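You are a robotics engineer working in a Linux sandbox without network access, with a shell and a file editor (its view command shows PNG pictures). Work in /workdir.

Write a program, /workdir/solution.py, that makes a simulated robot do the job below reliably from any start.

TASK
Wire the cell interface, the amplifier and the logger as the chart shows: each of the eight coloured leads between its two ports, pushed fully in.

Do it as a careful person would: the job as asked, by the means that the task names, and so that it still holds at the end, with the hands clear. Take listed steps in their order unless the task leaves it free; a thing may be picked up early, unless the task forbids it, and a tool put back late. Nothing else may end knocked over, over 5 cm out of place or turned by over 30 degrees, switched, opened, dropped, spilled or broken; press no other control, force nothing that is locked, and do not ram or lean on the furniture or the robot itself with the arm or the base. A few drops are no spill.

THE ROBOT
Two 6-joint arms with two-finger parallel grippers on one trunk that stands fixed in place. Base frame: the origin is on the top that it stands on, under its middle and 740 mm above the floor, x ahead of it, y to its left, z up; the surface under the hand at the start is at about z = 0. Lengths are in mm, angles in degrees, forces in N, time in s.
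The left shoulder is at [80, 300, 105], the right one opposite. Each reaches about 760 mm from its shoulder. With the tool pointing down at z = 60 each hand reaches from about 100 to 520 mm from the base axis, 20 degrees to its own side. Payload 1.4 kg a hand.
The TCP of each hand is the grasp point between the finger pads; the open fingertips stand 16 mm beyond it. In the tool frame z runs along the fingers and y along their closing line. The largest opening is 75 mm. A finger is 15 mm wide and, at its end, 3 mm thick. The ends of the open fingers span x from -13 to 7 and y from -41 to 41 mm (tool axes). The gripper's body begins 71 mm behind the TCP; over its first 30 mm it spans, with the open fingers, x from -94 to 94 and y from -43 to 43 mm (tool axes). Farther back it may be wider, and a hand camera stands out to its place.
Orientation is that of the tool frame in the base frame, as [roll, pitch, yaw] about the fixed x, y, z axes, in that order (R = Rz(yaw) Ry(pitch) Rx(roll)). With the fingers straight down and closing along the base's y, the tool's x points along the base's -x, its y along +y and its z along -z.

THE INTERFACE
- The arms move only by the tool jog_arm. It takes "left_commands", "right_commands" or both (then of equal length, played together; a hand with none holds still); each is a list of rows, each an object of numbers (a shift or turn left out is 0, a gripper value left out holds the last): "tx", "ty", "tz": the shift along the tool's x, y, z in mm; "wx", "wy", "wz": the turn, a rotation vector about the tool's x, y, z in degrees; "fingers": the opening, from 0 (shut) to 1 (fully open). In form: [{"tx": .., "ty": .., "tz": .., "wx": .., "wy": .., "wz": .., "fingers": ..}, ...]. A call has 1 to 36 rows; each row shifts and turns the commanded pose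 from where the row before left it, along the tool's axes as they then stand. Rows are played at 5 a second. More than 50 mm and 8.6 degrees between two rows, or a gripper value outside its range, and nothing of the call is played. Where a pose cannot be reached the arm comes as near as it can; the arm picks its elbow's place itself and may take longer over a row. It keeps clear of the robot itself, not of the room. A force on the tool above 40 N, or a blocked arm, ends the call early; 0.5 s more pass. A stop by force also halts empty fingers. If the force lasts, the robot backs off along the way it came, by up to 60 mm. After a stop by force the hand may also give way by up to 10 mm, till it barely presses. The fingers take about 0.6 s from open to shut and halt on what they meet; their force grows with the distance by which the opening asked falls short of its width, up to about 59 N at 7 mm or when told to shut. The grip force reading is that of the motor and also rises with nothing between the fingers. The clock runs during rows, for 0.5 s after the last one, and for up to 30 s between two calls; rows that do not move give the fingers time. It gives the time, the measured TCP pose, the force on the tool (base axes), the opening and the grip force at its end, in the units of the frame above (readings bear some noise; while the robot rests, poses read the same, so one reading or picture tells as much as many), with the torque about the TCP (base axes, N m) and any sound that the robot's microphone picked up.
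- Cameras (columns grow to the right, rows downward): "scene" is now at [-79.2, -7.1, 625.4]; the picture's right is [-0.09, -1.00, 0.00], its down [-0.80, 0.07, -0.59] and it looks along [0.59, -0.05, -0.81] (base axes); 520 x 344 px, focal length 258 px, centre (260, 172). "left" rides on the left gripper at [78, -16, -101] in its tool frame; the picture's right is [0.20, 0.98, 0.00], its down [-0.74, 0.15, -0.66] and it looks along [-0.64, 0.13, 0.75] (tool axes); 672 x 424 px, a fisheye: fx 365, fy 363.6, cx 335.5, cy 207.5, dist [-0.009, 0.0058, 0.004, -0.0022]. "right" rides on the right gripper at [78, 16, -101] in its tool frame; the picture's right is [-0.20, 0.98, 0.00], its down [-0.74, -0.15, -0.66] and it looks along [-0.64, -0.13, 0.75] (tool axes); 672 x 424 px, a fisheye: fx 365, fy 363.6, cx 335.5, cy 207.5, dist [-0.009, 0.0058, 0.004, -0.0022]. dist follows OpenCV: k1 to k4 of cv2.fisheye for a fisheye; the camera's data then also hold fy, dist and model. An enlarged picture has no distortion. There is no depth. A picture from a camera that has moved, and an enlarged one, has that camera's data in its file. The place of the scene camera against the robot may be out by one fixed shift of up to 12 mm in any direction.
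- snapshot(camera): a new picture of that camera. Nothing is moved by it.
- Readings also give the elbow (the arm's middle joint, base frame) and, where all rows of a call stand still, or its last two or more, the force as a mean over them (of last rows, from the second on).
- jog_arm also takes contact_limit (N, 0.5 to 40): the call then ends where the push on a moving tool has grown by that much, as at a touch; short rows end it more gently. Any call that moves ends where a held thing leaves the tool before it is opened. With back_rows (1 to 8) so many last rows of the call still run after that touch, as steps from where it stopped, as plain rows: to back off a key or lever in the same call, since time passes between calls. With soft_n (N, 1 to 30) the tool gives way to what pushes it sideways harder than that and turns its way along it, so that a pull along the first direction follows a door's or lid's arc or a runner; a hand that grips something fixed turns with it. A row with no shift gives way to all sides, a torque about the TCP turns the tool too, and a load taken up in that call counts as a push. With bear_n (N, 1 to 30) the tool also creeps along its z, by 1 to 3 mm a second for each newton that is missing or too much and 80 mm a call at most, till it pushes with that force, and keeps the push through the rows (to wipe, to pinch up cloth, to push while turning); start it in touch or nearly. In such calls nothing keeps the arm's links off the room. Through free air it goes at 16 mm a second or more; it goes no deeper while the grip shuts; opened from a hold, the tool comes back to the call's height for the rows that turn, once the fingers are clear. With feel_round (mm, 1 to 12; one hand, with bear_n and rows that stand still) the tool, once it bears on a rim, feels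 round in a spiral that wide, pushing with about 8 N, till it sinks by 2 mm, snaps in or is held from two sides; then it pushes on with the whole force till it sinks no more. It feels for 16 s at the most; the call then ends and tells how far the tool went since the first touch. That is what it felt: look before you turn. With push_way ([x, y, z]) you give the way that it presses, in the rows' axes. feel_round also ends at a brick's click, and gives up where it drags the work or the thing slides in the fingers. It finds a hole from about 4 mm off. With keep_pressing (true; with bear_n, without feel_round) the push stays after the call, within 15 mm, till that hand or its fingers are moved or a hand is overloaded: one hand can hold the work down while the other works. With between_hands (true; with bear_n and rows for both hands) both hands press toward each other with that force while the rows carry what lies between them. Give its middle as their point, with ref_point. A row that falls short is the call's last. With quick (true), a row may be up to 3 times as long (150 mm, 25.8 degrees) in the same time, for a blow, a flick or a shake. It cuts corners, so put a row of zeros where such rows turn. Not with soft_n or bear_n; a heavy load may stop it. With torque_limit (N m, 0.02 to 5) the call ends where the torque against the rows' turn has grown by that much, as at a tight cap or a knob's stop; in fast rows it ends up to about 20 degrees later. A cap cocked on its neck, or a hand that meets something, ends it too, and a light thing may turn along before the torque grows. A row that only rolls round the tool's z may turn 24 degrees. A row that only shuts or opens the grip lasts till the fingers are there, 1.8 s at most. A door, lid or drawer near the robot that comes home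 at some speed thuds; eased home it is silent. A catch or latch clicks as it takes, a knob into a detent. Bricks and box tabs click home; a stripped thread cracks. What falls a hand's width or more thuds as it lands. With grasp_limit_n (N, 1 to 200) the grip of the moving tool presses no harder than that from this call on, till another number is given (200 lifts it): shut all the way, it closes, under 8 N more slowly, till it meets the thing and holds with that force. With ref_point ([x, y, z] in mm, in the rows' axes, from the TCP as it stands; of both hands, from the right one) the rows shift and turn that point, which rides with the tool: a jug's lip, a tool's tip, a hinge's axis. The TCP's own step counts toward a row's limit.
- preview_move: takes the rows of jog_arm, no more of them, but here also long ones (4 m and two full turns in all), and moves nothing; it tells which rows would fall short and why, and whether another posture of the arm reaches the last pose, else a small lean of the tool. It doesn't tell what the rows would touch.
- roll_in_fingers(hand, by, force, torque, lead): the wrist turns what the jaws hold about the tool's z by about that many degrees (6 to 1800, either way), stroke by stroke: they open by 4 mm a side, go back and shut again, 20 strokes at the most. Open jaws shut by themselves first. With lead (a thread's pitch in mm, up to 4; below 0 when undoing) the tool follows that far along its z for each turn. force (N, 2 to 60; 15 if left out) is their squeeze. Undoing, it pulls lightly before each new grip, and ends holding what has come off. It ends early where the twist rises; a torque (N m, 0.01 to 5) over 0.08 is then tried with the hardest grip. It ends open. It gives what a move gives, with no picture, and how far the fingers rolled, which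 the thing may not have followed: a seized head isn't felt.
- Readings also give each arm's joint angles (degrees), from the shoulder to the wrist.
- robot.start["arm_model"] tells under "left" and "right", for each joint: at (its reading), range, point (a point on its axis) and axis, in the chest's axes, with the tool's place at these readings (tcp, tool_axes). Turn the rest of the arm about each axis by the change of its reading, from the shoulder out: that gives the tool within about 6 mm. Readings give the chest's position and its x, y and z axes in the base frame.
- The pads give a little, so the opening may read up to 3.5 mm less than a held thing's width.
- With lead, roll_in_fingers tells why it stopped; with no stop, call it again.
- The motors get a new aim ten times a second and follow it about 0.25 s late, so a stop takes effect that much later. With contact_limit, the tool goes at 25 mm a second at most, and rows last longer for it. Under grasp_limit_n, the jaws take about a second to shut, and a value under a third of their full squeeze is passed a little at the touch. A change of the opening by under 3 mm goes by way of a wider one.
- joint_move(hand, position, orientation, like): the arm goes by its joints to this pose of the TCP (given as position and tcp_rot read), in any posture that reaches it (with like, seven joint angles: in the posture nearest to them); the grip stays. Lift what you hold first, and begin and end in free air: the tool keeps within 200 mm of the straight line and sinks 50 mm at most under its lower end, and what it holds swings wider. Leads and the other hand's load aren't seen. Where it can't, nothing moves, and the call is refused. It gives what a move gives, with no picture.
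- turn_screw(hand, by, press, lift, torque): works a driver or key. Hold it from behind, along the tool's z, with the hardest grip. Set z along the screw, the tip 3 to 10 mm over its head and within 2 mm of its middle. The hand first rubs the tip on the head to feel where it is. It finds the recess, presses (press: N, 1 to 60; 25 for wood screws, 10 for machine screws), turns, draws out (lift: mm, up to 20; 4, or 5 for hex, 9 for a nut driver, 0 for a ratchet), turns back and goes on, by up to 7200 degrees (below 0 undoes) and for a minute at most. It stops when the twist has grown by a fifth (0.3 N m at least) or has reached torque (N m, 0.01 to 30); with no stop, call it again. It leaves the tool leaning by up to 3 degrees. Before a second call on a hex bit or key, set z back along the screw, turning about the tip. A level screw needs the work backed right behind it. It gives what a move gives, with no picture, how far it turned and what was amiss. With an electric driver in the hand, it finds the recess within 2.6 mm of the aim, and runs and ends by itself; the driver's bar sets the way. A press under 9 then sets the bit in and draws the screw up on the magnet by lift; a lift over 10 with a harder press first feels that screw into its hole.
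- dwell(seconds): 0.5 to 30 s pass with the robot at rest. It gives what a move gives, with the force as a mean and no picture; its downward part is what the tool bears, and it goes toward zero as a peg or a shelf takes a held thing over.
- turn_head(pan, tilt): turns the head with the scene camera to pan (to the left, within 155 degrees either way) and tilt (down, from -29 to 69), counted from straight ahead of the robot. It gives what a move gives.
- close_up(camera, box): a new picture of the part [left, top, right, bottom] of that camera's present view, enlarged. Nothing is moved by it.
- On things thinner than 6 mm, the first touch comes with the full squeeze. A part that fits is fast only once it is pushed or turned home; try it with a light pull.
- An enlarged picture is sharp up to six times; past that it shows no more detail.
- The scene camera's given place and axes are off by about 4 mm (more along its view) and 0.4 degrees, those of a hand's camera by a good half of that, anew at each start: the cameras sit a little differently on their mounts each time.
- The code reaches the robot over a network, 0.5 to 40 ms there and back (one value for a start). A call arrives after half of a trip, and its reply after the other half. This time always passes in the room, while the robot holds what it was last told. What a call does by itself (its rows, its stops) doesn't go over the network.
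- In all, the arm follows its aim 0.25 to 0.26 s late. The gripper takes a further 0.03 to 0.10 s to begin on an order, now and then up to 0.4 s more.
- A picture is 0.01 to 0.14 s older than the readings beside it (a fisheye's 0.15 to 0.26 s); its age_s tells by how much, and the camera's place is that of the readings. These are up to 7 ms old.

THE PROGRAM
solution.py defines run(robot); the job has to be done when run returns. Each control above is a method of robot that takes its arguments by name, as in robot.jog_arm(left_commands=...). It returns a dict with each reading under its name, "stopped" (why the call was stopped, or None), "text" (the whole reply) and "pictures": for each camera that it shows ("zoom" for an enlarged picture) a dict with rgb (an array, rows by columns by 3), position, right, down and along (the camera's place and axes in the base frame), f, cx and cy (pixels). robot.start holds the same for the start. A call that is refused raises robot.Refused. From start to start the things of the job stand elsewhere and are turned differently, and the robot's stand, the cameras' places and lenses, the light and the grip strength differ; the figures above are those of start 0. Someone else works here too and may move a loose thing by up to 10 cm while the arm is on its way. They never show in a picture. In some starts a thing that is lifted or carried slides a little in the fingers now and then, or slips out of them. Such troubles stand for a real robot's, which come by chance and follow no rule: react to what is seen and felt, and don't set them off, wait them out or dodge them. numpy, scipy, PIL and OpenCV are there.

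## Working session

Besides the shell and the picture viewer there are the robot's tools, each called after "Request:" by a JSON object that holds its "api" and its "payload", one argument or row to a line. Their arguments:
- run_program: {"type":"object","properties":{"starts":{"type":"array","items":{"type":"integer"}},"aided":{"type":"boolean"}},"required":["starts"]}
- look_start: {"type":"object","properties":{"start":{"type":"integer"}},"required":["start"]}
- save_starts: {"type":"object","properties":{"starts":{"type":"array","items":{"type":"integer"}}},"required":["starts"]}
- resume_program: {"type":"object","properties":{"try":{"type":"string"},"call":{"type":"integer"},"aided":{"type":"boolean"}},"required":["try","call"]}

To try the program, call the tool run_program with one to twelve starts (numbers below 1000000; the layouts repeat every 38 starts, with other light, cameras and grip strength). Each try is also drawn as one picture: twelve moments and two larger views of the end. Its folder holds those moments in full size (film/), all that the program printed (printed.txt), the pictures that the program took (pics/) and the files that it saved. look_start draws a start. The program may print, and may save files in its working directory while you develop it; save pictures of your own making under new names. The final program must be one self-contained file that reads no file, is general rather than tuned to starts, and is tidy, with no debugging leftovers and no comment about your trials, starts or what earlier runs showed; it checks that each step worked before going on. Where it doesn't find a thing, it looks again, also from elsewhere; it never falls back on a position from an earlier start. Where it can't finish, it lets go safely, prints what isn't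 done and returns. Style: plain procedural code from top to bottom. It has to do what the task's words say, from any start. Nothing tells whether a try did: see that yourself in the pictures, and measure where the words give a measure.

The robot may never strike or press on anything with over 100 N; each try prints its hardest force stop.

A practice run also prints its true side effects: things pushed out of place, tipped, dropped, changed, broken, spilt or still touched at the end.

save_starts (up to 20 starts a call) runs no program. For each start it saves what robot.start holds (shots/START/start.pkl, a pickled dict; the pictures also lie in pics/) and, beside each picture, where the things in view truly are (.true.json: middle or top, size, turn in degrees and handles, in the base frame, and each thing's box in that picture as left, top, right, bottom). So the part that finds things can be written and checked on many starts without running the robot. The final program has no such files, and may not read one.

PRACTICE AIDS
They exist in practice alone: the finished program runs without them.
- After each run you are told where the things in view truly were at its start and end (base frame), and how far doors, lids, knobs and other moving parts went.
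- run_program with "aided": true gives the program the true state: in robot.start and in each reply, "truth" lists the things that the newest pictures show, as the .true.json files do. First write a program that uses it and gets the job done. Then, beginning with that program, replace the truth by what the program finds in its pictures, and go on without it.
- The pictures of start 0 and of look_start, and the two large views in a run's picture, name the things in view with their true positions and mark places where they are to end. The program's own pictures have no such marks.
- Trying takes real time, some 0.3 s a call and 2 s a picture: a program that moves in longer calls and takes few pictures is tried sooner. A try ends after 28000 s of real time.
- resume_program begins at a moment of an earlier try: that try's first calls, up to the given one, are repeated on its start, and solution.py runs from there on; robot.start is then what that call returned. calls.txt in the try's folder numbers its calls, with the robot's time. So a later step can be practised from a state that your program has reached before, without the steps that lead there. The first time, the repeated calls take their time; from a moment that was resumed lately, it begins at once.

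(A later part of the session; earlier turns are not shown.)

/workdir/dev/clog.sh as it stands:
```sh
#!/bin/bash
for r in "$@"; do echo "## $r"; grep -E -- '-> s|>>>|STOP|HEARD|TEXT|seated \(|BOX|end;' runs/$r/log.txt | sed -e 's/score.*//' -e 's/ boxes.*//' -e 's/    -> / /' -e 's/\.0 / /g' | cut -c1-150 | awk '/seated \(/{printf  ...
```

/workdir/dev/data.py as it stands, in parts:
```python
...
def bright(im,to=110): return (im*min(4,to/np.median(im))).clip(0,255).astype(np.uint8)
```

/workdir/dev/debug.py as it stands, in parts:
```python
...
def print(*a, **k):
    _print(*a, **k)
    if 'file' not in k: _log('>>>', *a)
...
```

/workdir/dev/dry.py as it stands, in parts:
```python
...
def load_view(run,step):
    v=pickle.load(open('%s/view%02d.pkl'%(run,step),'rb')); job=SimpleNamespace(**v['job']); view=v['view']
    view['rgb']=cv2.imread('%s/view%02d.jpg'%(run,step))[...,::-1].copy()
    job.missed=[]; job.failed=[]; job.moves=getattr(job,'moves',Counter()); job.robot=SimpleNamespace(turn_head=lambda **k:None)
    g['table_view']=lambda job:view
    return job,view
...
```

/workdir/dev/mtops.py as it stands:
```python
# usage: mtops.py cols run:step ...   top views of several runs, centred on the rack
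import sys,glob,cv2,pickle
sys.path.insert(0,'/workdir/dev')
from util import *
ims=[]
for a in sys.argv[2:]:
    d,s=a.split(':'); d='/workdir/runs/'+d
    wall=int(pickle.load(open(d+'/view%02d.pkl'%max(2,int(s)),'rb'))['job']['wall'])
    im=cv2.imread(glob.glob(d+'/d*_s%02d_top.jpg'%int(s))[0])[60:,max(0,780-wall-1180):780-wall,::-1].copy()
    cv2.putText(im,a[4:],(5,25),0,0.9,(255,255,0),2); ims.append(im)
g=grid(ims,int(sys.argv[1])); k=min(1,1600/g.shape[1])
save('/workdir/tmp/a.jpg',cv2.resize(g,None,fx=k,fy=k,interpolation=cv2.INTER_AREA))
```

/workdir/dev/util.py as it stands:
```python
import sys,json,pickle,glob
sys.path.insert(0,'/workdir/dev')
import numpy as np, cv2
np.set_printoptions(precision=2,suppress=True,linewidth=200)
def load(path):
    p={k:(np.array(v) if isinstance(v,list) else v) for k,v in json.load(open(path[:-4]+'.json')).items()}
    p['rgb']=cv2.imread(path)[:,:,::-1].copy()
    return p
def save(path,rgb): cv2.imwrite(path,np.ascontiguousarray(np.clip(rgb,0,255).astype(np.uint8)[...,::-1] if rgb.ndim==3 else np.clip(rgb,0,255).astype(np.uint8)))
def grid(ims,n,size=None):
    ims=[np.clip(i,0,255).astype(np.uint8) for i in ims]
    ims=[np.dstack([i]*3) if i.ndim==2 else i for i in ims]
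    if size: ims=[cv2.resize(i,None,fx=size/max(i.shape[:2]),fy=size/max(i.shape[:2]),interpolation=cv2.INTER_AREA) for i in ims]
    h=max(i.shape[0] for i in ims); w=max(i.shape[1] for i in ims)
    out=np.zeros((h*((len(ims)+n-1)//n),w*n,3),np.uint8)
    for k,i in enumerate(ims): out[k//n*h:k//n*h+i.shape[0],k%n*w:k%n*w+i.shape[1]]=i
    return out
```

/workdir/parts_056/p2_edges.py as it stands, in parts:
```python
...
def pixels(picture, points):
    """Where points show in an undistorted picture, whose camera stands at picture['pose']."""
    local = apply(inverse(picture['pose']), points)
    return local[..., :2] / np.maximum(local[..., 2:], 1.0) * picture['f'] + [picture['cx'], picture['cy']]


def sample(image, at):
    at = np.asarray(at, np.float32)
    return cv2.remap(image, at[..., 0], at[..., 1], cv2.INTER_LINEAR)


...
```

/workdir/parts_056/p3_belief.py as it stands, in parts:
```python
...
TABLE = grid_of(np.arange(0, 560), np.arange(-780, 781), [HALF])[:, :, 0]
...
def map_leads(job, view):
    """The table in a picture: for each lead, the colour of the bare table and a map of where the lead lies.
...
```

```bash
cd /workdir; dev/clog.sh 057_start1018 057_start1025
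```

```text
## 057_start1018

[40 t50] s2 blue [ 385. -508.] -78 right grasp 0 4 cost 2417 MOVE to [ 230. -150.] 90 land 230 -507 -90 cpu 3.7
[67 t103] s3 blue [ 256. -506.] -69 right grasp 0 42 cost 864 port (1, 5) land 241 -455 -65 cpu 2.1 =>13.43
[107 t161] s4 blue [ 230. -438.] -84 right grasp 0 42 cost 61 port (0, 4)  cpu 2.2 =>13.52
[144 t212] s5 red [278. 378.] 93 left grasp 0 42 cost 2586 port (1, 1) land 240 190 65 cpu 2.9 =>13.33
[185 t274] s6 red [269. 184.] 66 right grasp 0 42 cost 1 port (0, 0)  cpu 1.4 =>13.43
[225 t322] s7 orange [ 254. -430.] -96 right grasp 0 42 cost 2694 port (1, 0) land 221 -296 -69 cpu 3.4 =>13.48
[263 t381] s8 orange [ 226. -292.] -81 left grasp 0 42 cost 0 port (0, 1)  cpu 1.3 =>13.62
[301 t432] s9 black [ 174. -116.] 90 right grasp 0 42 cost 3055 port (1, 7) land 309 -510 -49 cpu 4.5 =>13.68
[338 t489] s10 black [ 308. -491.] -36 right grasp 0 42 cost 0 port (2, 1)  cpu 2.6 =>13.26
[394 t556] s11 purple [193.  14.] -87 left grasp 0 42 cost 3099 port (0, 5) land 276 282 57 cpu 4.1 =>13.46
[432 t615] s12 purple [266. 283.] 66 right grasp 0 42 cost 36 port (1, 4)  cpu 1.0 =>13.26
[473 t667] s13 white [236. 378.] 84 left grasp 0 42 cost 3098 MOVE to [137.6 -94.8] -105 land 230 250 75 cpu 1.7
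[499 t714] s14 white [192. 250.] 78 right grasp 0 42 cost 1047 port (1, 6) land 274 -486 -57 cpu 1.4 =>12.91
[538 t773] s15 white [ 268. -466.] -51 right grasp 0 42 cost 0 port (2, 0)  cpu 1.3
[570 t817] >>> white lead: the right arm is held back
[585 t826] BOX MOVED 2 [-34.7   6.9   0.   -0.    0.    1.2]
[585 t826] s16 white [ 176. -334.] -47 right grasp -25 4 cost -268 DRAW to [ 216.3 -210.4] -47  cpu 3.1
[592 t844] STOP stopped in row 4 (right hand): the force on the tool changed by as much as was asked; the commanded pose now l
[609 t861] BOX MOVED 2 [ 1.3  9.9  0.   0.   0.  -6.8]
[609 t861] s17 white [ 192. -176.] 56 right grasp 25 22 cost -129 DRAW to [ 255.6 -204.5] 56  cpu 1.7
[616 t876] STOP stopped in row 4 (right hand): the force on the tool changed by as much as was asked; the commanded pose now l
[633 t892] s18 green [ 142. -543.] -87 right grasp 0 42 cost 3393 port (1, 2) land 164 146 81 cpu 2.5 =>13.46
[673 t954] s19 green [190.  66.] 54 right grasp 0 42 cost 1 port (0, 3)  cpu 0.9 =>13.46
[712 t1002] s20 yellow [ 42. -81.] -105 right grasp 166 42 cost 4311 MOVE to [ 190. -157.] -90 land 190 200 90 cpu 3.8
[738 t1051] s21 yellow [175. 186.] 87 right grasp 0 42 cost 1130 port (1, 3) land 144 108 85 cpu 3.8 =>13.14
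[776 t1111] s22 yellow [186.  92.] 66 right grasp 0 42 cost 0 port (0, 2)  cpu 1.5 =>13.60
[829 t1200] s23 white [251. 192.] 54 right grasp 0 42 cost 3525 MOVE to [ 247.  -482.1] -63  cpu 2.6
[844 t1239] >>> white lead: the plug is not where it was
[873 t1298] s24 white [247. 187.] 48 right grasp 0 22 cost 4143 MOVE to [ 309.1 -483.2] -49  cpu 4.2
[888 t1343] >>> white lead: the plug is not where it was
[930 t1433] >>> not done, or not seen to be fully in: white
[930 t1433] end; real 2050 s, cpu 279 s
## 057_start1025

[44 t54] s2 black [374. -14.] 87 left grasp 208 42 cost 2079 MOVE to [270. 250.] 90 land 270 -107 -90 cpu 4.3
[70 t103] s3 black [269. 248.] 99 right grasp 0 42 cost 1054 port (2, 1) land 238 -97 77 cpu 3.1
[72 t115] >>> black lead: there is no room for the hand
[84 t125] s4 black [268. 248.] 99 right grasp -24 42 cost 1442 port (1, 7) land 190 -493 -89 cpu 3.7 =>13.69
[122 t189] s5 black [ 222. -464.] -90 right grasp 0 42 cost 130 port (2, 1)  cpu 3.8
[124 t201] >>> black lead: the plug is not where it was
[136 t212] s6 black [ 220. -400.] -96 right grasp 0 42 cost 420 port (2, 1)  cpu 4.0
[138 t225] >>> black lead: the plug is not where it was
[150 t236] s7 black [ 216. -363.] -84 right grasp 0 42 cost 578 port (2, 1)  cpu 3.3
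[152 t248] >>> black lead: the plug is not where it was
[164 t258] s8 black [ 237. -284.] -153 right grasp 194 4 cost 928 MOVE to [ 198.9 -187.5] 100  cpu 3.2
[166 t270] >>> black lead: the plug is not where it was
[178 t280] s9 black [ 213. -335.] -86 right grasp 0 42 cost 1467 DRAW to [ 276.5 -306.5] -86  cpu 3.6
[185 t298] STOP stopped in row 4 (right hand): the force on the tool changed by as much as was asked; the commanded pose now l
[202 t315] s10 black [ 282. -319.] -42 right grasp 0 42 cost 871 port (2, 1)  cpu 3.0
[204 t326] >>> black lead: the plug is not where it was
[216 t336] s11 blue [ 386. -487.] -96 right grasp 24 42 cost 2183 port (1, 5) land 245 57 77 cpu 6.0 =>13.15
[254 t398] s12 blue [252.  24.] 84 right grasp 0 42 cost 1 port (0, 4)  cpu 1.6 =>13.48
[291 t445] s13 black [ 239. -281.] -78 left grasp 0 42 cost 450 DRAW to [ 303.  -252.4] -78  cpu 3.7
[315 t480] s14 black [ 395. -306.] -9 right grasp 0 42 cost 1064 port (2, 1)  cpu 2.7
[317 t490] >>> black lead: the plug is not where it was
[329 t500] s15 red [373. 356.] 84 left grasp 0 42 cost 2247 port (1, 1) land 300 191 65 cpu 4.8 =>13.38
[366 t559] s16 red [298. 194.] 72 left grasp -12 42 cost 102 port (0, 0)  cpu 1.9 =>13.64
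[403 t606] s17 orange [ 291. -177.] 93 right grasp 0 42 cost 2492 port (0, 1) land 205 -86 -85 cpu 6.0 =>13.50
[441 t669] s18 orange [132. -70.] -114 left grasp 0 42 cost 111 port (1, 0)  cpu 1.0 =>12.92
[479 t717] s19 white [293. 340.] 84 left grasp 0 42 cost 2633 MOVE to [177.6 -94.8] -105 land 270 250 75 cpu 5.2
[506 t770] s20 white [250. 248.] 72 right grasp -24 42 cost 1019 port (1, 6) land 318 -485 -61 cpu 5.7 =>13.53
[544 t832] s21 white [ 324. -472.] -54 right grasp 0 42 cost 0 port (2, 0)  cpu 1.3 =>13.10
[584 t882] s22 green [ 221. -577.] -96 right grasp 0 42 cost 2838 port (0, 3) land 186 -143 -89 cpu 5.4 =>13.46
[624 t943] s23 green [ 175. -150.] -105 left grasp 0 42 cost 0 port (1, 2)  cpu 0.9 =>12.97
[660 t990] s24 yellow [ 92. -98.] -111 left grasp 0 42 cost 2990 port (0, 2) land 369 371 49 cpu 4.4 =>13.44
[701 t1052] s25 yellow [386. 360.] 42 left grasp 24 42 cost 206 port (1, 3)  cpu 2.1 =>13.73
[739 t1104] s26 black [ 290. -228.] 171 right grasp 166 42 cost 2860 SHIFT to [ 310.5 -262.1] 171  cpu 2.8
[741 t1116] >>> black lead: the plug is not where it was
[753 t1127] s27 purple [191. -38.] -81 left grasp 0 42 cost 3116 port (0, 5) land 317 285 61 cpu 4.5 =>12.95
[797 t1192] s28 purple [352. 274.] 51 left grasp 0 42 cost 0 port (1, 4)  cpu 0.9 =>12.73
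[847 t1254] s29 black [ 286. -228.] 174 left grasp 166 42 cost 3985 SHIFT to [ 306.5 -193.4] 174  cpu 1.9
[849 t1266] >>> black lead: the plug is not where it was
[861 t1277] s30 black [ 316. -312.] -171 right grasp 152 42 cost 3625 SHIFT to [ 316.  -271.5] -171  cpu 2.3
[863 t1288] >>> black lead: the plug is not where it was
[875 t1298] s31 black [ 267. -271.] -90 left grasp -14 42 cost 4947 SHIFT to [ 301.6 -251. ] -90  cpu 1.8
[877 t1310] >>> black lead: the plug is not where it was
[889 t1321] s32 black [ 288. -227.] 171 right grasp 180 4 cost 4573 SHIFT to [ 288. -267.] 171  cpu 2.2
[891 t1331] >>> black lead: the plug is not where it was
[903 t1342] s33 black [ 328. -310.] 3 right grasp -28 42 cost 4302 SHIFT to [ 308.5 -275.4] 3  cpu 2.3
[905 t1353] >>> black lead: the plug is not where it was
[936 t1413] s34 black [ 270. -260.] -102 right grasp 0 4 cost 4970 SHIFT to [ 310.5 -259.5] -102  cpu 1.4
[949 t1447] >>> black lead: the plug is not where it was
[991 t1536] >>> not done, or not seen to be fully in: black
[991 t1536] end; real 2136 s, cpu 352 s
```

```bash
cd /workdir && python dev/mtops.py 2 057_start1025:4 057_start1025:5 057_start1025:10 057_start1025:13 057_start1025:14 057_start1025:26; awk '/== step 15 /,/== step 18 /' runs/057_start1018/log.txt | cut -c1-190
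```

```text
[538 t773] == step 15 seated 11 plugs whi(268,-466,-51|2.11)
[538 t773]    -> s15 white [ 268. -466.] -51 right grasp 0 42 cost 0 port (2, 0)  cpu 1.3
[540 t783]   lying off [ 2.1 -4.6 -0.2 -0.8 -0.3  1.2] score 0.67
[546 t791]   shut 12.8 off [ 0.2  1.  -0.5] z 6.8
[546 t791]   bring pivot [ 283.1 -229.8   41. ]
[550 t799]   port (2, 0) off [-2.3 -0.2  1.5  0.1 -0.1  0.1] share 1.00
[550 t799]   tip [-7.1 -1.4 10.5] rot [-0.7  0.8 -0.2] slip [-1.8  0.6  1.2  0.6] sh 0.58 1.00
[553 t801]   tip [-4.5 -1.   0.5] rot [ 0.2  0.4 -0.1] slip [ 0.9 -0.2 -0.2 -0. ] sh 0.59 1.00
[554 t803]   PRESS 8 3  read [ 6.2  0.8 -0.3] [0.1 0.4 0.1] F [-5.5  0.5 -0.9]
[555 t803]   tip [ 6.2 -0.1 -1. ] rot [ 0.4  0.9 -0. ] slip [ 0.8 -0.1 -0.3  0.4] sh 0.59 1.00
[556 t805]   PRESS 11 7  read [ 9.5  0.4 -0.4] [-0.3  0.3 -0.1] F [-10.2  -1.2   3. ]
[557 t806]   PRESS 11 10  read [10.  -0.  -0.2] [-0.2  0.1 -0.2] F [-5.5  1.   4.6]
[558 t807]   PRESS 11 13  read [10.5  0.  -0.3] [-0.2 -0.  -0.1] F [-8.2  1.1  6.7]
[559 t808]   PRESS 11 16  read [12.1  0.4 -0. ] [-0.  -0.3 -0. ] F [-7.3  0.1  4.4]
[560 t808]   PRESS 11 19  read [14.3  0.5  0. ] [ 0.3 -0.3  0.2] F [-7.8  0.4  0.6]
[561 t809]   PRESS 11 22  read [15.8  1.8  0.4] [ 0.2 -1.   0.3] F [-9.8 -0.5  1.4]
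[562 t811]   PRESS 11 0  read [11.4 -0.1 -0.5] [ 0.   0.  -0.2] F [ 3.8 -0.  -4.1]
[563 t811]   tip [ 9.3  0.1 -1. ] rot [-0.   0.7 -0.3] slip [-1.3  0.2  0.3  0.7] sh 0.59 1.00
[564 t813]   PRESS -10 -2  read [-10.   -0.3  -0.7] [-0.2  0.  -0.2] F [ 5.2  0.6 -0.7]
[565 t813]   tip [-6.7  2.2  1.2] rot [-0.9 -0.5 -0.4] slip [-0.2  0.   0.1 -0.5] sh 0.66 0.73
[566 t813]   port (2, 0) off [ 5.5 -3.7 -1.9 -0.3  0.   0.1] share 0.80
[566 t813]   tip [-16.7   3.1   2.4] rot [-0.4 -0.5 -0.6] slip [ 0.2 -0.1 -0.  -0. ] sh 0.64 0.80
[567 t815]   settle <lambda> 7.2 -> 8.3
[569 t816]   tip [-12.    2.4   3.2] rot [1.  0.8 0.3] slip [ 0.3 -0.1 -0.1 -1.1] sh 0.66 0.67
[570 t817] >>> white lead: the right arm is held back
[570 t817]   bring pivot [ 283.1 -229.8   41. ]
[585 t826] BOX MOVED 2 [-34.7   6.9   0.   -0.    0.    1.2]
[585 t826] == step 16 seated 11 plugs whi(291,-340,-9|1.37)
[585 t826]    -> s16 white [ 176. -334.] -47 right grasp -25 4 cost -268 DRAW to [ 216.3 -210.4] -47  cpu 3.1
[592 t844] STOP stopped in row 4 (right hand): the force on the tool changed by as much as was asked; the commanded pose now l
[594 t848]   lay down, width 1.6
[609 t861] BOX MOVED 2 [ 1.3  9.9  0.   0.   0.  -6.8]
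[609 t861] == step 17 seated 11 plugs 
[609 t861]    -> s17 white [ 192. -176.] 56 right grasp 25 22 cost -129 DRAW to [ 255.6 -204.5] 56  cpu 1.7
[616 t876] STOP stopped in row 4 (right hand): the force on the tool changed by as much as was asked; the commanded pose now l
[618 t880]   lay down, width 2.0
[633 t892] == step 18 seated 11 plugs gre(142,-543,-87|2.20) gre(131,-186,81|2.12)
```

View /workdir/tmp/a.jpg

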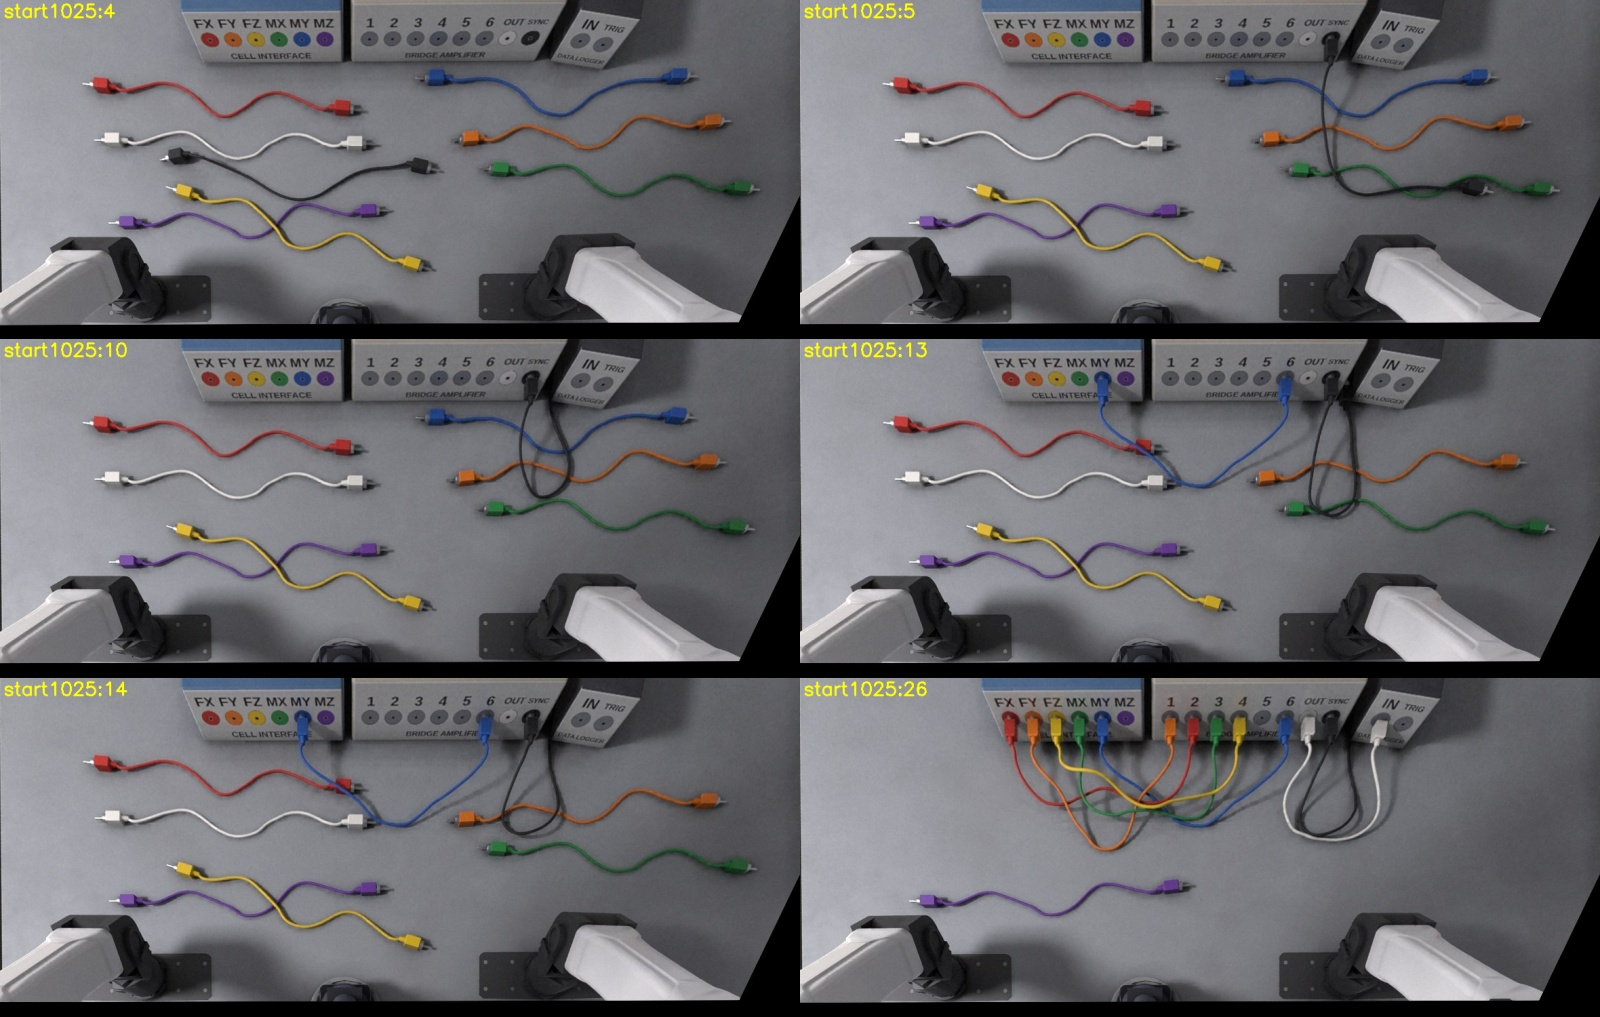

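```bash
cd /workdir && cat > tmp/sh.py <<'E'
import cv2,glob,numpy as np,sys
cols=int(sys.argv[1]); fs=[]
for a in sys.argv[2:]:
    r,s=a.split(':'); fs+=[f for f in sorted(glob.glob('runs/%s/d*_s%02d_*.jpg'%(r,int(s)))) if 'top' not in f]
w=1600//cols; ims=[]
for f in fs:
    im=cv2.resize(cv2.imread(f),(w,w),interpolation=cv2.INTER_AREA)
    cv2.putText(im,f.split('/')[1][9:]+' '+f.split('/')[-1][:-4],(4,16),0,0.5,(0,255,255),1); ims.append(im)
while len(ims)%cols: ims.append(np.zeros_like(ims[0]))
cv2.imwrite('tmp/a.jpg',np.vstack([np.hstack(ims[i:i+cols]) for i in range(0,len(ims),cols)]))
E
python tmp/sh.py 4 057_start1018:15 057_start1025:5 057_start1025:6 057_start1025:7 057_start1025:8; grep -A2 -E "== step (5|6|7|8|9|10) " runs/057_start1025/log.txt | cut -c1-170
```

```text
[122 t189] == step 5 seated 1 plugs bla(222,-464,-90|1.58)
[122 t189]    -> s5 black [ 222. -464.] -90 right grasp 0 42 cost 130 port (2, 1)  cpu 3.8
[124 t201]   lying off [  8.3   5.7  -2.2   1.1   0.2 -11.2] score 0.33
--
[136 t212] == step 6 seated 1 plugs bla(220,-400,-96|1.45)
[136 t212]    -> s6 black [ 220. -400.] -96 right grasp 0 42 cost 420 port (2, 1)  cpu 4.0
[138 t225]   lying off [  9.1   3.    1.8 -27.4   9.    2.7] score 0.27
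--
[150 t236] == step 7 seated 1 plugs bla(216,-363,-84|1.46)
[150 t236]    -> s7 black [ 216. -363.] -84 right grasp 0 42 cost 578 port (2, 1)  cpu 3.3
[152 t248]   lying off [ 10.2  10.1   6.1 -11.7  10.4   2.7] score 0.27
--
[164 t258] == step 8 seated 1 plugs bla(237,-284,-153|1.38)
[164 t258]    -> s8 black [ 237. -284.] -153 right grasp 194 4 cost 928 MOVE to [ 198.9 -187.5] 100  cpu 3.2
[166 t270]   lying off [-15.1   7.4   1.3  -1.   19.4   1.1] score 0.29
--
[178 t280] == step 9 seated 1 plugs bla(219,-423,96|1.43)
[178 t280]    -> s9 black [ 213. -335.] -86 right grasp 0 42 cost 1467 DRAW to [ 276.5 -306.5] -86  cpu 3.6
[185 t298] STOP stopped in row 4 (right hand): the force on the tool changed by as much as was asked; the commanded pose now l
--
[202 t315] == step 10 seated 1 plugs bla(282,-319,-42|1.47)
[202 t315]    -> s10 black [ 282. -319.] -42 right grasp 0 42 cost 871 port (2, 1)  cpu 3.0
[204 t326]   lying off [ -3.8   4.8   1.8 -15.1   1.2   1. ] score 0.25
```

View /workdir/tmp/a.jpg

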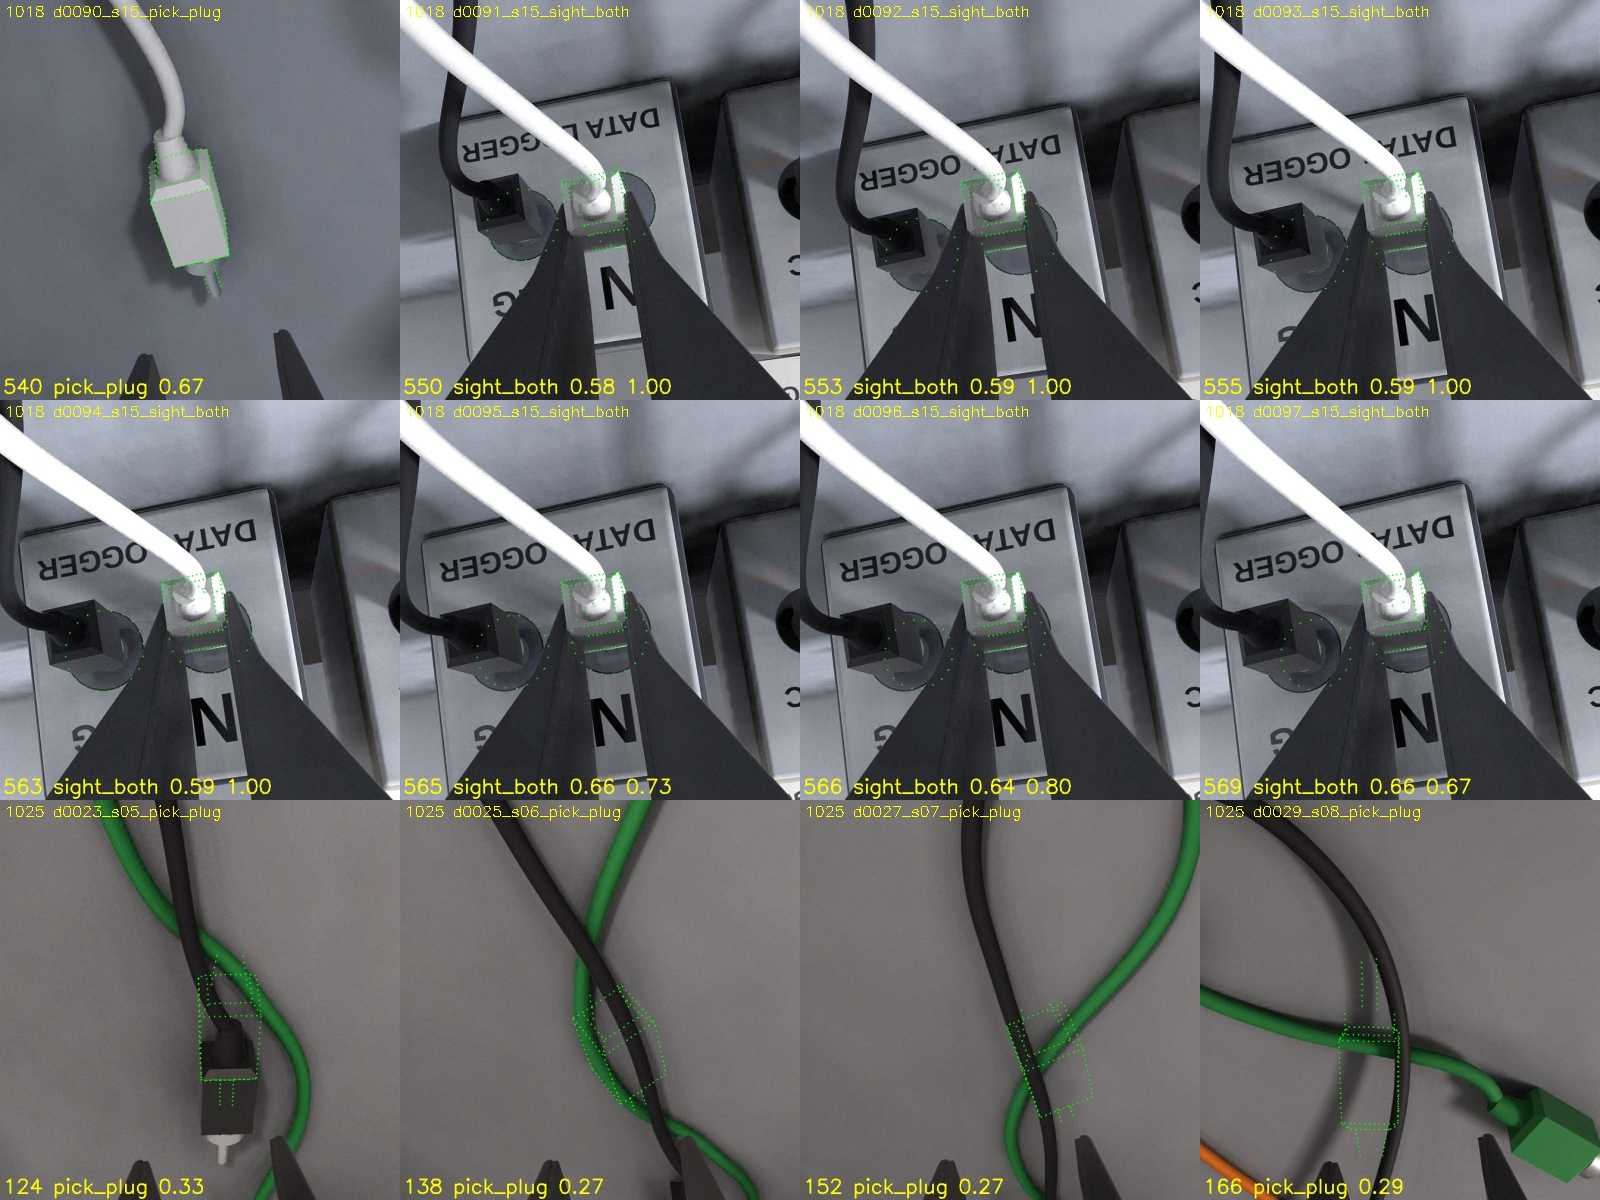

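```bash
cd /workdir && python - <<'E'
import re,glob,os,collections
C=collections.defaultdict(collections.Counter)
for run in sorted(r for r in glob.glob('runs/0*') if int(r[5:8])>=36 and os.path.exists(r+'/log.txt')):
    text=open(run+'/log.txt').read()
    for b in re.split(r'(?=\n\[\d+ t\d+\] == step)',text):
        m=re.search(r'-> s(\d+) (\w+) .* port \((\d), (\d)\)',b)
        if not m or 'PRESS 11' not in b: continue
        first=b.split('PRESS 11 0')[0]
        f=re.search(r'PRESS 11 (\d+) SNAP',first)
        C[int(m.group(3))][int(f.group(1)) if f else 99]+=1
        if not f or int(f.group(1))>=22:
            seq=re.findall(r'PRESS (-?[\d.]+) (-?\d+) (SNAP)? *read \[ *(-?[\d.]+)|tip \[ *(-?[\d.]+)|depth ([\d.]+)',b[b.index('PRESS 11'):])
            print(run[5:],m.group(1),m.group(2),m.group(3),m.group(4),' '.join(('P%s%s:%s'%(s[1],'!' if s[2] else '',s[3]) if s[0] else 't'+s[4] if s[4] else 'D'+s[5]) for s in seq)[:330])
for k in C: print(k,sorted(C[k].items()))
E
```

```text
041_start35 8 white 2 0 P7:9.8 P10:13.6 P13:16.5 P16:20.7 P0:13.9 t10.3 P-2:-5.5 t8.1 D8.71 t7.7 P7:12.5 P10!:15.3 P10:18. P0:13.4 D12.80
041_start60 9 black 1 7 P7:9.3 P10:10.1 P13:10.7 P16:11.1 P19:12.4 P22!:15.4 P22:15.5 P0:14.1 D13.70
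041_start64 16 yellow 1 3 P7:16.4 P10:16.6 P13:16.9 P16:17.2 P19:17.5 P22:17.9 P0:10.8 t10.6 P-2:-16.4 t-16. t-20.2 t-5.6 P3:11.8 t11. P-2:-16.7 t-15.9 t-4.9 t7.1 P-2:-17.7 t-17.6 t-5.3 P3:11.7 t10.9 P-2:-15.9 t-15.1 t-4.2 t7.1 P7:12.7 P10:13.4 P13:13.4 P16:13.7 P19:14.6 P22:18.4 P0:10.1 t9.4 P-2:-17. t-17.2 t-19.3 t-5.3 P3:11.5 t11. P-2:-15.7 t-15.2 t-5
044_start35 9 white 2 0 P7:12.5 P7:13. P0:10.8 D12.16
044_start56 2 blue 1 5 P7:9. P10:8.9 P13:9.2 P16:9.2 P19:10.9 P22!:11.9 P22:13.3 P0:12.7 D13.58
045_start41 19 blue 0 4 P7:8.4 P10:9.4 P13:9.9 P16:10. P19:11. P22!:13.6 P22:14.5 P0:11.9 D12.88
045_start48 4 blue 1 5 P7:10.2 P10:10.4 P13:11.2 P16:12.1 P19:13.9 P22!:14.7 P22:15.5 P0:13.9 D12.87
051_start113 14 purple 1 4 P7:9.6 P10:10.9 P13:12.1 P16:13.3 P19:14.5 P22:15.2 P0:7.7 t9.8 P-2:-13.3 t-9.5 t-10.4 t-7.3 t-4.2 P3:6.4 t4.4 P7:10.5 P10:12.3 P13!:16.1 P13:16.7 P0:11.9 D12.44
051_start46 9 white 1 6 P7:8.8 P10:9.1 P13:9.3 P16:11. P19:11.9 P22!:13.2 P22:13.4 P0:12.3 D12.60
052_start62 15 orange 1 0 P7:14.4 P7:15.1 P0:12.6 D12.21
053_start66 2 blue 0 4 P7:13.7 P7:14.3 P0:12.3 D11.59
053_start82 17 purple 0 5 P7:14.1 P7:14.5 P0:13.1 D12.55
054_start170 10 red 1 1 P7:10.1 P10:12. P13:13.1 P16:14.7 P19:16. P22:16.8 P0:9. t9.5 P-2:2.7 t9.4 D9.11 t7.3 P7:11.1 P10!:13.7 P10:14.9 P0:11.9 D13.34
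054_start170 15 purple 1 4 P7:6.1 P10:7.3 P13:8.8 P16:9. P19:9.1 P22:9.2 P0:8.5 t9.7 P-2:-15. t-13.9 t-17.9 t-5.5 t-5.1 P3:5.2 t4.6 P7:8.9 P10:9.6 P13:10.5 P16:11. P19:11.9 P22:12. P0:10.1 t11.1 P-2:-14.2 t-12.6 t-17.5 t-5.4 P3:7.7 t7.4 P7:9.6 P10:10.7 P13!:13. P13:13.4 P0:12.3 D13.30
057_start1018 10 black 2 1 P7:9.2 P10:10.2 P13:11.1 P16:13.9 P19:15.6 P22:18.1 P0:13.2 t9.6 P-2:-13.5 t-6.1 t-11.6 t-4.9 t-3. P3:7.6 t7.1 P7:11.2 P10!:12. P10:14.9 P0:14. D13.26
057_start1018 15 white 2 0 P7:9.5 P10:10. P13:10.5 P16:12.1 P19:14.3 P22:15.8 P0:11.4 t9.3 P-2:-10. t-6.7 t-16.7 t-12.
057_start996 7 white 1 6 P7:9.2 P10:9.5 P13:9.5 P16:10.8 P19:12. P22!:13.2 P22:13.9 P0:12.4 D12.64
0 [(7, 4), (10, 155), (13, 346), (16, 78), (19, 11), (22, 1), (99, 2)]
1 [(7, 6), (10, 210), (13, 468), (16, 94), (19, 10), (22, 5), (99, 5)]
2 [(7, 5), (10, 25), (13, 80), (16, 63), (19, 12), (99, 4)]
```

```bash
cd /workdir && cat parts/p2_edges.py; python - <<'E'
import sys; sys.path.insert(0,'/workdir/dev')
from dry import *
job,view=load_view('runs/057_start1025',5); t=map_leads(job,view)
x,y=222,-464
im=bright(sample(view['rgb'],pixels(view,TABLE)))
sl=np.s_[x-40:x+40,y+780-70:y+780+70]
a=im[sl].copy(); b=a.copy(); b[t.masks['black'][sl]>0]=(255,0,0); b[t.leads['black'][sl]>0]=(255,255,0)
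save('tmp/a.jpg',np.hstack([cv2.resize(k[::-1,::-1],None,fx=5,fy=5,interpolation=cv2.INTER_NEAREST) for k in (a,b)]))
E
```

```text
# ---------------------------------------------------------------- matching shapes to pictures

def given_pose(picture):
    return pose(np.array([picture['right'], picture['down'], picture['along']]).T, picture['position'])


def pixels(picture, points):
    """Where points show in an undistorted picture, whose camera stands at picture['pose']."""
    local = apply(inverse(picture['pose']), points)
    return local[..., :2] / np.maximum(local[..., 2:], 1.0) * picture['f'] + [picture['cx'], picture['cy']]


def sample(image, at):
    at = np.asarray(at, np.float32)
    return cv2.remap(image, at[..., 0], at[..., 1], cv2.INTER_LINEAR)


def crop(picture, point, half):
    left, top = np.maximum(pixels(picture, point) - half, 0).astype(int)
    return dict(picture, rgb=picture['rgb'][top:top + 2 * half, left:left + 2 * half],
                cx=picture['cx'] - left, cy=picture['cy'] - top)


def silhouettes(picture, solids):
    """1 where the picture shows one of the convex solids, each given by its corners."""
    mask = np.zeros(picture['rgb'].shape[:2], np.uint8)
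    for corners in solids:
        cv2.fillConvexPoly(mask, cv2.convexHull(pixels(picture, corners).clip(-9999, 9999).astype(np.int32)), 1)
    return mask


def logarithm(picture, blur):
    return cv2.GaussianBlur(np.log(picture['rgb'].astype(np.float32) + 8), (0, 0), blur)


def edge_field(picture, blur, crisp=False):
    """The way across the edge at each pixel, as a vector at twice its angle; short if it is faint.

    With crisp, smooth shading does not count as an edge.
    """
    (gx, gy), (wx, wy) = [[cv2.Sobel(image, -1, k, 1 - k) / 8 for k in (1, 0)]
                          for image in (logarithm(picture, blur), logarithm(picture, 2.5 * blur))]
    field = np.dstack([(gx * gx - gy * gy).sum(2), (2 * gx * gy).sum(2)])
    field /= np.linalg.norm(field, axis=2, keepdims=True) + (0.03 / blur) ** 2
    if crisp:
        field *= np.clip(2 - 2 * (gx * wx + gy * wy).sum(2) / ((gx * gx + gy * gy).sum(2) + 1e-9), 0, 1)[..., None]
    return field


def normals_in(picture, points, tangents):
    along = pixels(picture, points + 0.1 * tangents) - pixels(picture, points)
    along /= np.linalg.norm(along, axis=-1, keepdims=True) + 1e-9
    return np.stack([along[..., 1], -along[..., 0]], -1)


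def edge_scores(picture, field, T, outline, shifts):
    """How well an outline at the pose T lies on the picture's edges, for each of the shifts."""
    points, tangents = apply(T, outline[0]), outline[1] @ T[:3, :3].T
    across = normals_in(picture, points + shifts.mean(0), tangents)
    wanted = np.c_[across[:, 0] ** 2 - across[:, 1] ** 2, 2 * across[:, 0] * across[:, 1]]
    found = sample(field, pixels(picture, points + shifts[:, None]))
    return np.maximum(np.einsum('spk,pk->sp', found, wanted), 0).mean(1)


def fit_edges(picture, start, outline, reaches, give, dark=False):
    """Moves a pose till its outline lies on the edges. give: how far it may be off, in its own axes.

    With dark, only edges count that are darker on the inside.
    Returns the pose, the information that the picture holds about it, and the share of the outline found.
    """
    image, (points, tangents) = logarithm(picture, 1.0), outline
    firmness, moved = np.diag(1 / np.square(give)), np.zeros(6)
    for reach in reaches:
        T = start @ from_vector(moved)
        at = pixels(picture, apply(T, points))
        across = normals_in(picture, apply(T, points), tangents @ T[:3, :3].T)
        offsets = steps(reach + 1, 0.5)
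        lines = sample(image, at[:, None] + offsets[:, None] * across[:, None])
        rise, offsets = lines[:, 2:] - lines[:, :-2], offsets[2:-2]
        slope = np.linalg.norm(np.maximum(rise, 0) if dark else rise, axis=2)
        before, here, after = slope[:, :-2], slope[:, 1:-1], slope[:, 2:]
        peaks = np.sqrt(here) * ((here >= before) & (here >= after)) * np.exp(-(offsets / reach) ** 2)
        best = (np.arange(len(at)), peaks.argmax(1))
        bend = np.minimum(before[best] - 2 * here[best] + after[best], -1e-6)
        target = (at * across).sum(1) + offsets[best[1]] + 0.25 * (before[best] - after[best]) / bend
        inside = np.all((at > reach + 2) & (at < np.array(image.shape[1::-1]) - reach - 3), 1)
        seen = inside & (peaks[best] > 0) & (here[best] > 0.012)
        for _ in range(3):
            misses = np.array([(pixels(picture, apply(start @ from_vector(moved + nudge), points)) * across).sum(1)
                               - target for nudge in np.r_[np.zeros((1, 6)), 0.01 * np.eye(6)]])
            miss, slopes = misses[0], (misses[1:] - misses[0]) / 0.01
            weight = 0.5 * seen / (1 + (miss / max(0.7, reach / 3)) ** 2) ** 2
            information = (slopes * weight) @ slopes.T
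            moved -= np.linalg.solve(information + firmness, slopes @ (weight * miss) + firmness @ moved)
    return start @ from_vector(moved), information, np.mean(seen & (abs(miss) < 1)) / max(inside.mean(), 0.2)


def disc_outline(places, dots=40):
    """Points on the rims of the discs at these places in a row, and the rims' directions there."""
    angle = np.tile(np.arange(dots) * 2 * np.pi / dots, len(places))
    middle = -PITCH * np.repeat(places, dots)
    return (np.c_[0 * angle, middle + DISC * np.cos(angle), DISC * np.sin(angle)],
            np.c_[0 * angle, -np.sin(angle), np.cos(angle)])


def behind_body(points, eye):
    """Which points a plug's body hides from the eye; all in the plug's frame."""
    way = eye - points
    way /= np.linalg.norm(way, axis=1, keepdims=True)
    walls = (np.array([[[-10.5, -6.6, -6.6]], [[10.0, 6.6, 6.6]]]) - points) / (way + 1e-9)
    return walls.max(0).min(1) > np.maximum(walls.min(0).max(1), 0)


def plug_outline(eye, spacing):
    """Points on the edges of a plug that show from the eye, and the edges' directions there."""
    profile = np.array([(-12, 0), (-12, 5), (-10, HALF), (10, HALF), (11.2, 5.8), (11.2, 0)])
    rise = np.diff(profile, axis=0)
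    sides = [turn(x=90 * k) for k in range(4)]
    facing = [[(R.T @ eye - [x, 0, half]) @ [-dh, 0, dx] > 0 for (x, half), (dx, dh) in zip(profile, rise)]
              for R in sides]
    edges = []
    for k, R in enumerate(sides):
        for i, (x, half) in enumerate(profile[1:-1], 1):
            if facing[k][i - 1] or facing[k][i]:
                edges.append((R @ [x, -half, half], R @ [x, half, half]))
            if i < 4 and (facing[k][i] or facing[k - 1][i]):
                edges.append((R @ [x, half, half], R @ profile[i + 1, [0, 1, 1]]))
    aside = np.array([0, -eye[2], eye[1]]) / np.hypot(eye[1], eye[2])
    for x0, r0, x1, r1 in ((TAIL, 2.9, -12, 4.3), (11.2, 6, COLLAR, 6), (COLLAR, 1.75, TIP - 2, 1.75)):
        edges += [([x0, 0, 0] + sign * r0 * aside, [x1, 0, 0] + sign * r1 * aside) for sign in (1, -1)]
    points, tangents = [], []
    for a, b in edges:
        length = np.linalg.norm(b - a)
        count = round(length * np.linalg.norm(np.cross(b - a, eye)) / length / np.linalg.norm(eye) / spacing)
        points += [a + (b - a) * (k + 0.5) / count for k in range(count)]
        tangents += [(b - a) / length] * count
    shown = ~behind_body(np.array(points), eye)
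    return np.array(points)[shown], np.array(tangents)[shown]


def eye_of(picture, T):
    return apply(inverse(T), picture['pose'][:3, 3])


def colour_masks(rgb, ground):
    """For each lead, where a picture has its colour; ground is the colour of the bare table."""
    ratio = (rgb + np.float32(1)) / (ground + np.float32(1))
    red, green, blue = ratio[..., 0], ratio[..., 1], ratio[..., 2]
    a, b, light = 0.866 * (red - green), (red + green) / 2 - blue, ratio.max(2)
    hue, vivid = np.degrees(np.arctan2(b, a)), np.hypot(a, b) / light
    masks = {colour: (vivid > 0.28) & (abs(wrapped(hue - middle)) < (11 if middle < 90 else 25))
             for colour, middle in HUES.items()}
    masks['white'] = (vivid < 0.22) & (light > 1.17)
    masks['black'] = (vivid < 0.3) & (light < 0.6)
    return masks


def colour_scores(picture, mask, T, shifts):
    """How well a plug at T fits a mask, for each shift: filled body and tail, bare pin and flanks."""
    body = points_of(steps(8, 4), steps(5, 5), steps(5, 5))
    tail = points_of([-14, -17, -20, -23], [0], [0])
    pin = points_of([14, 17, 20, 23], [0], [0])
    flanks = points_of(steps(8, 4), [-10, 10], [-3, 3])
    scores = 0
    for points, weight in ((body, 1.0), (tail, 0.25), (pin, -0.25), (flanks, -0.3)):
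        points = points if points is body else points[~behind_body(points, eye_of(picture, T))]
        if len(points):
            scores = scores + weight * sample(mask, pixels(picture, apply(T, points) + shifts[:, None])).mean(1)
    return scores


def search_plug(picture, field, mask, poses, shifts, spacing=2.0):
    """Each of the poses with its best shift, as (score, pose), the best first. mask may be None."""
    found = []
    for T in poses:
        scores = edge_scores(picture, field, T, plug_outline(eye_of(picture, T), spacing), shifts)
        if mask is not None:
            scores = scores + colour_scores(picture, mask, T, shifts)
        found.append((scores.max(), shifted(T, shifts[scores.argmax()])))
    return sorted(found, key=lambda pair: -pair[0])
```

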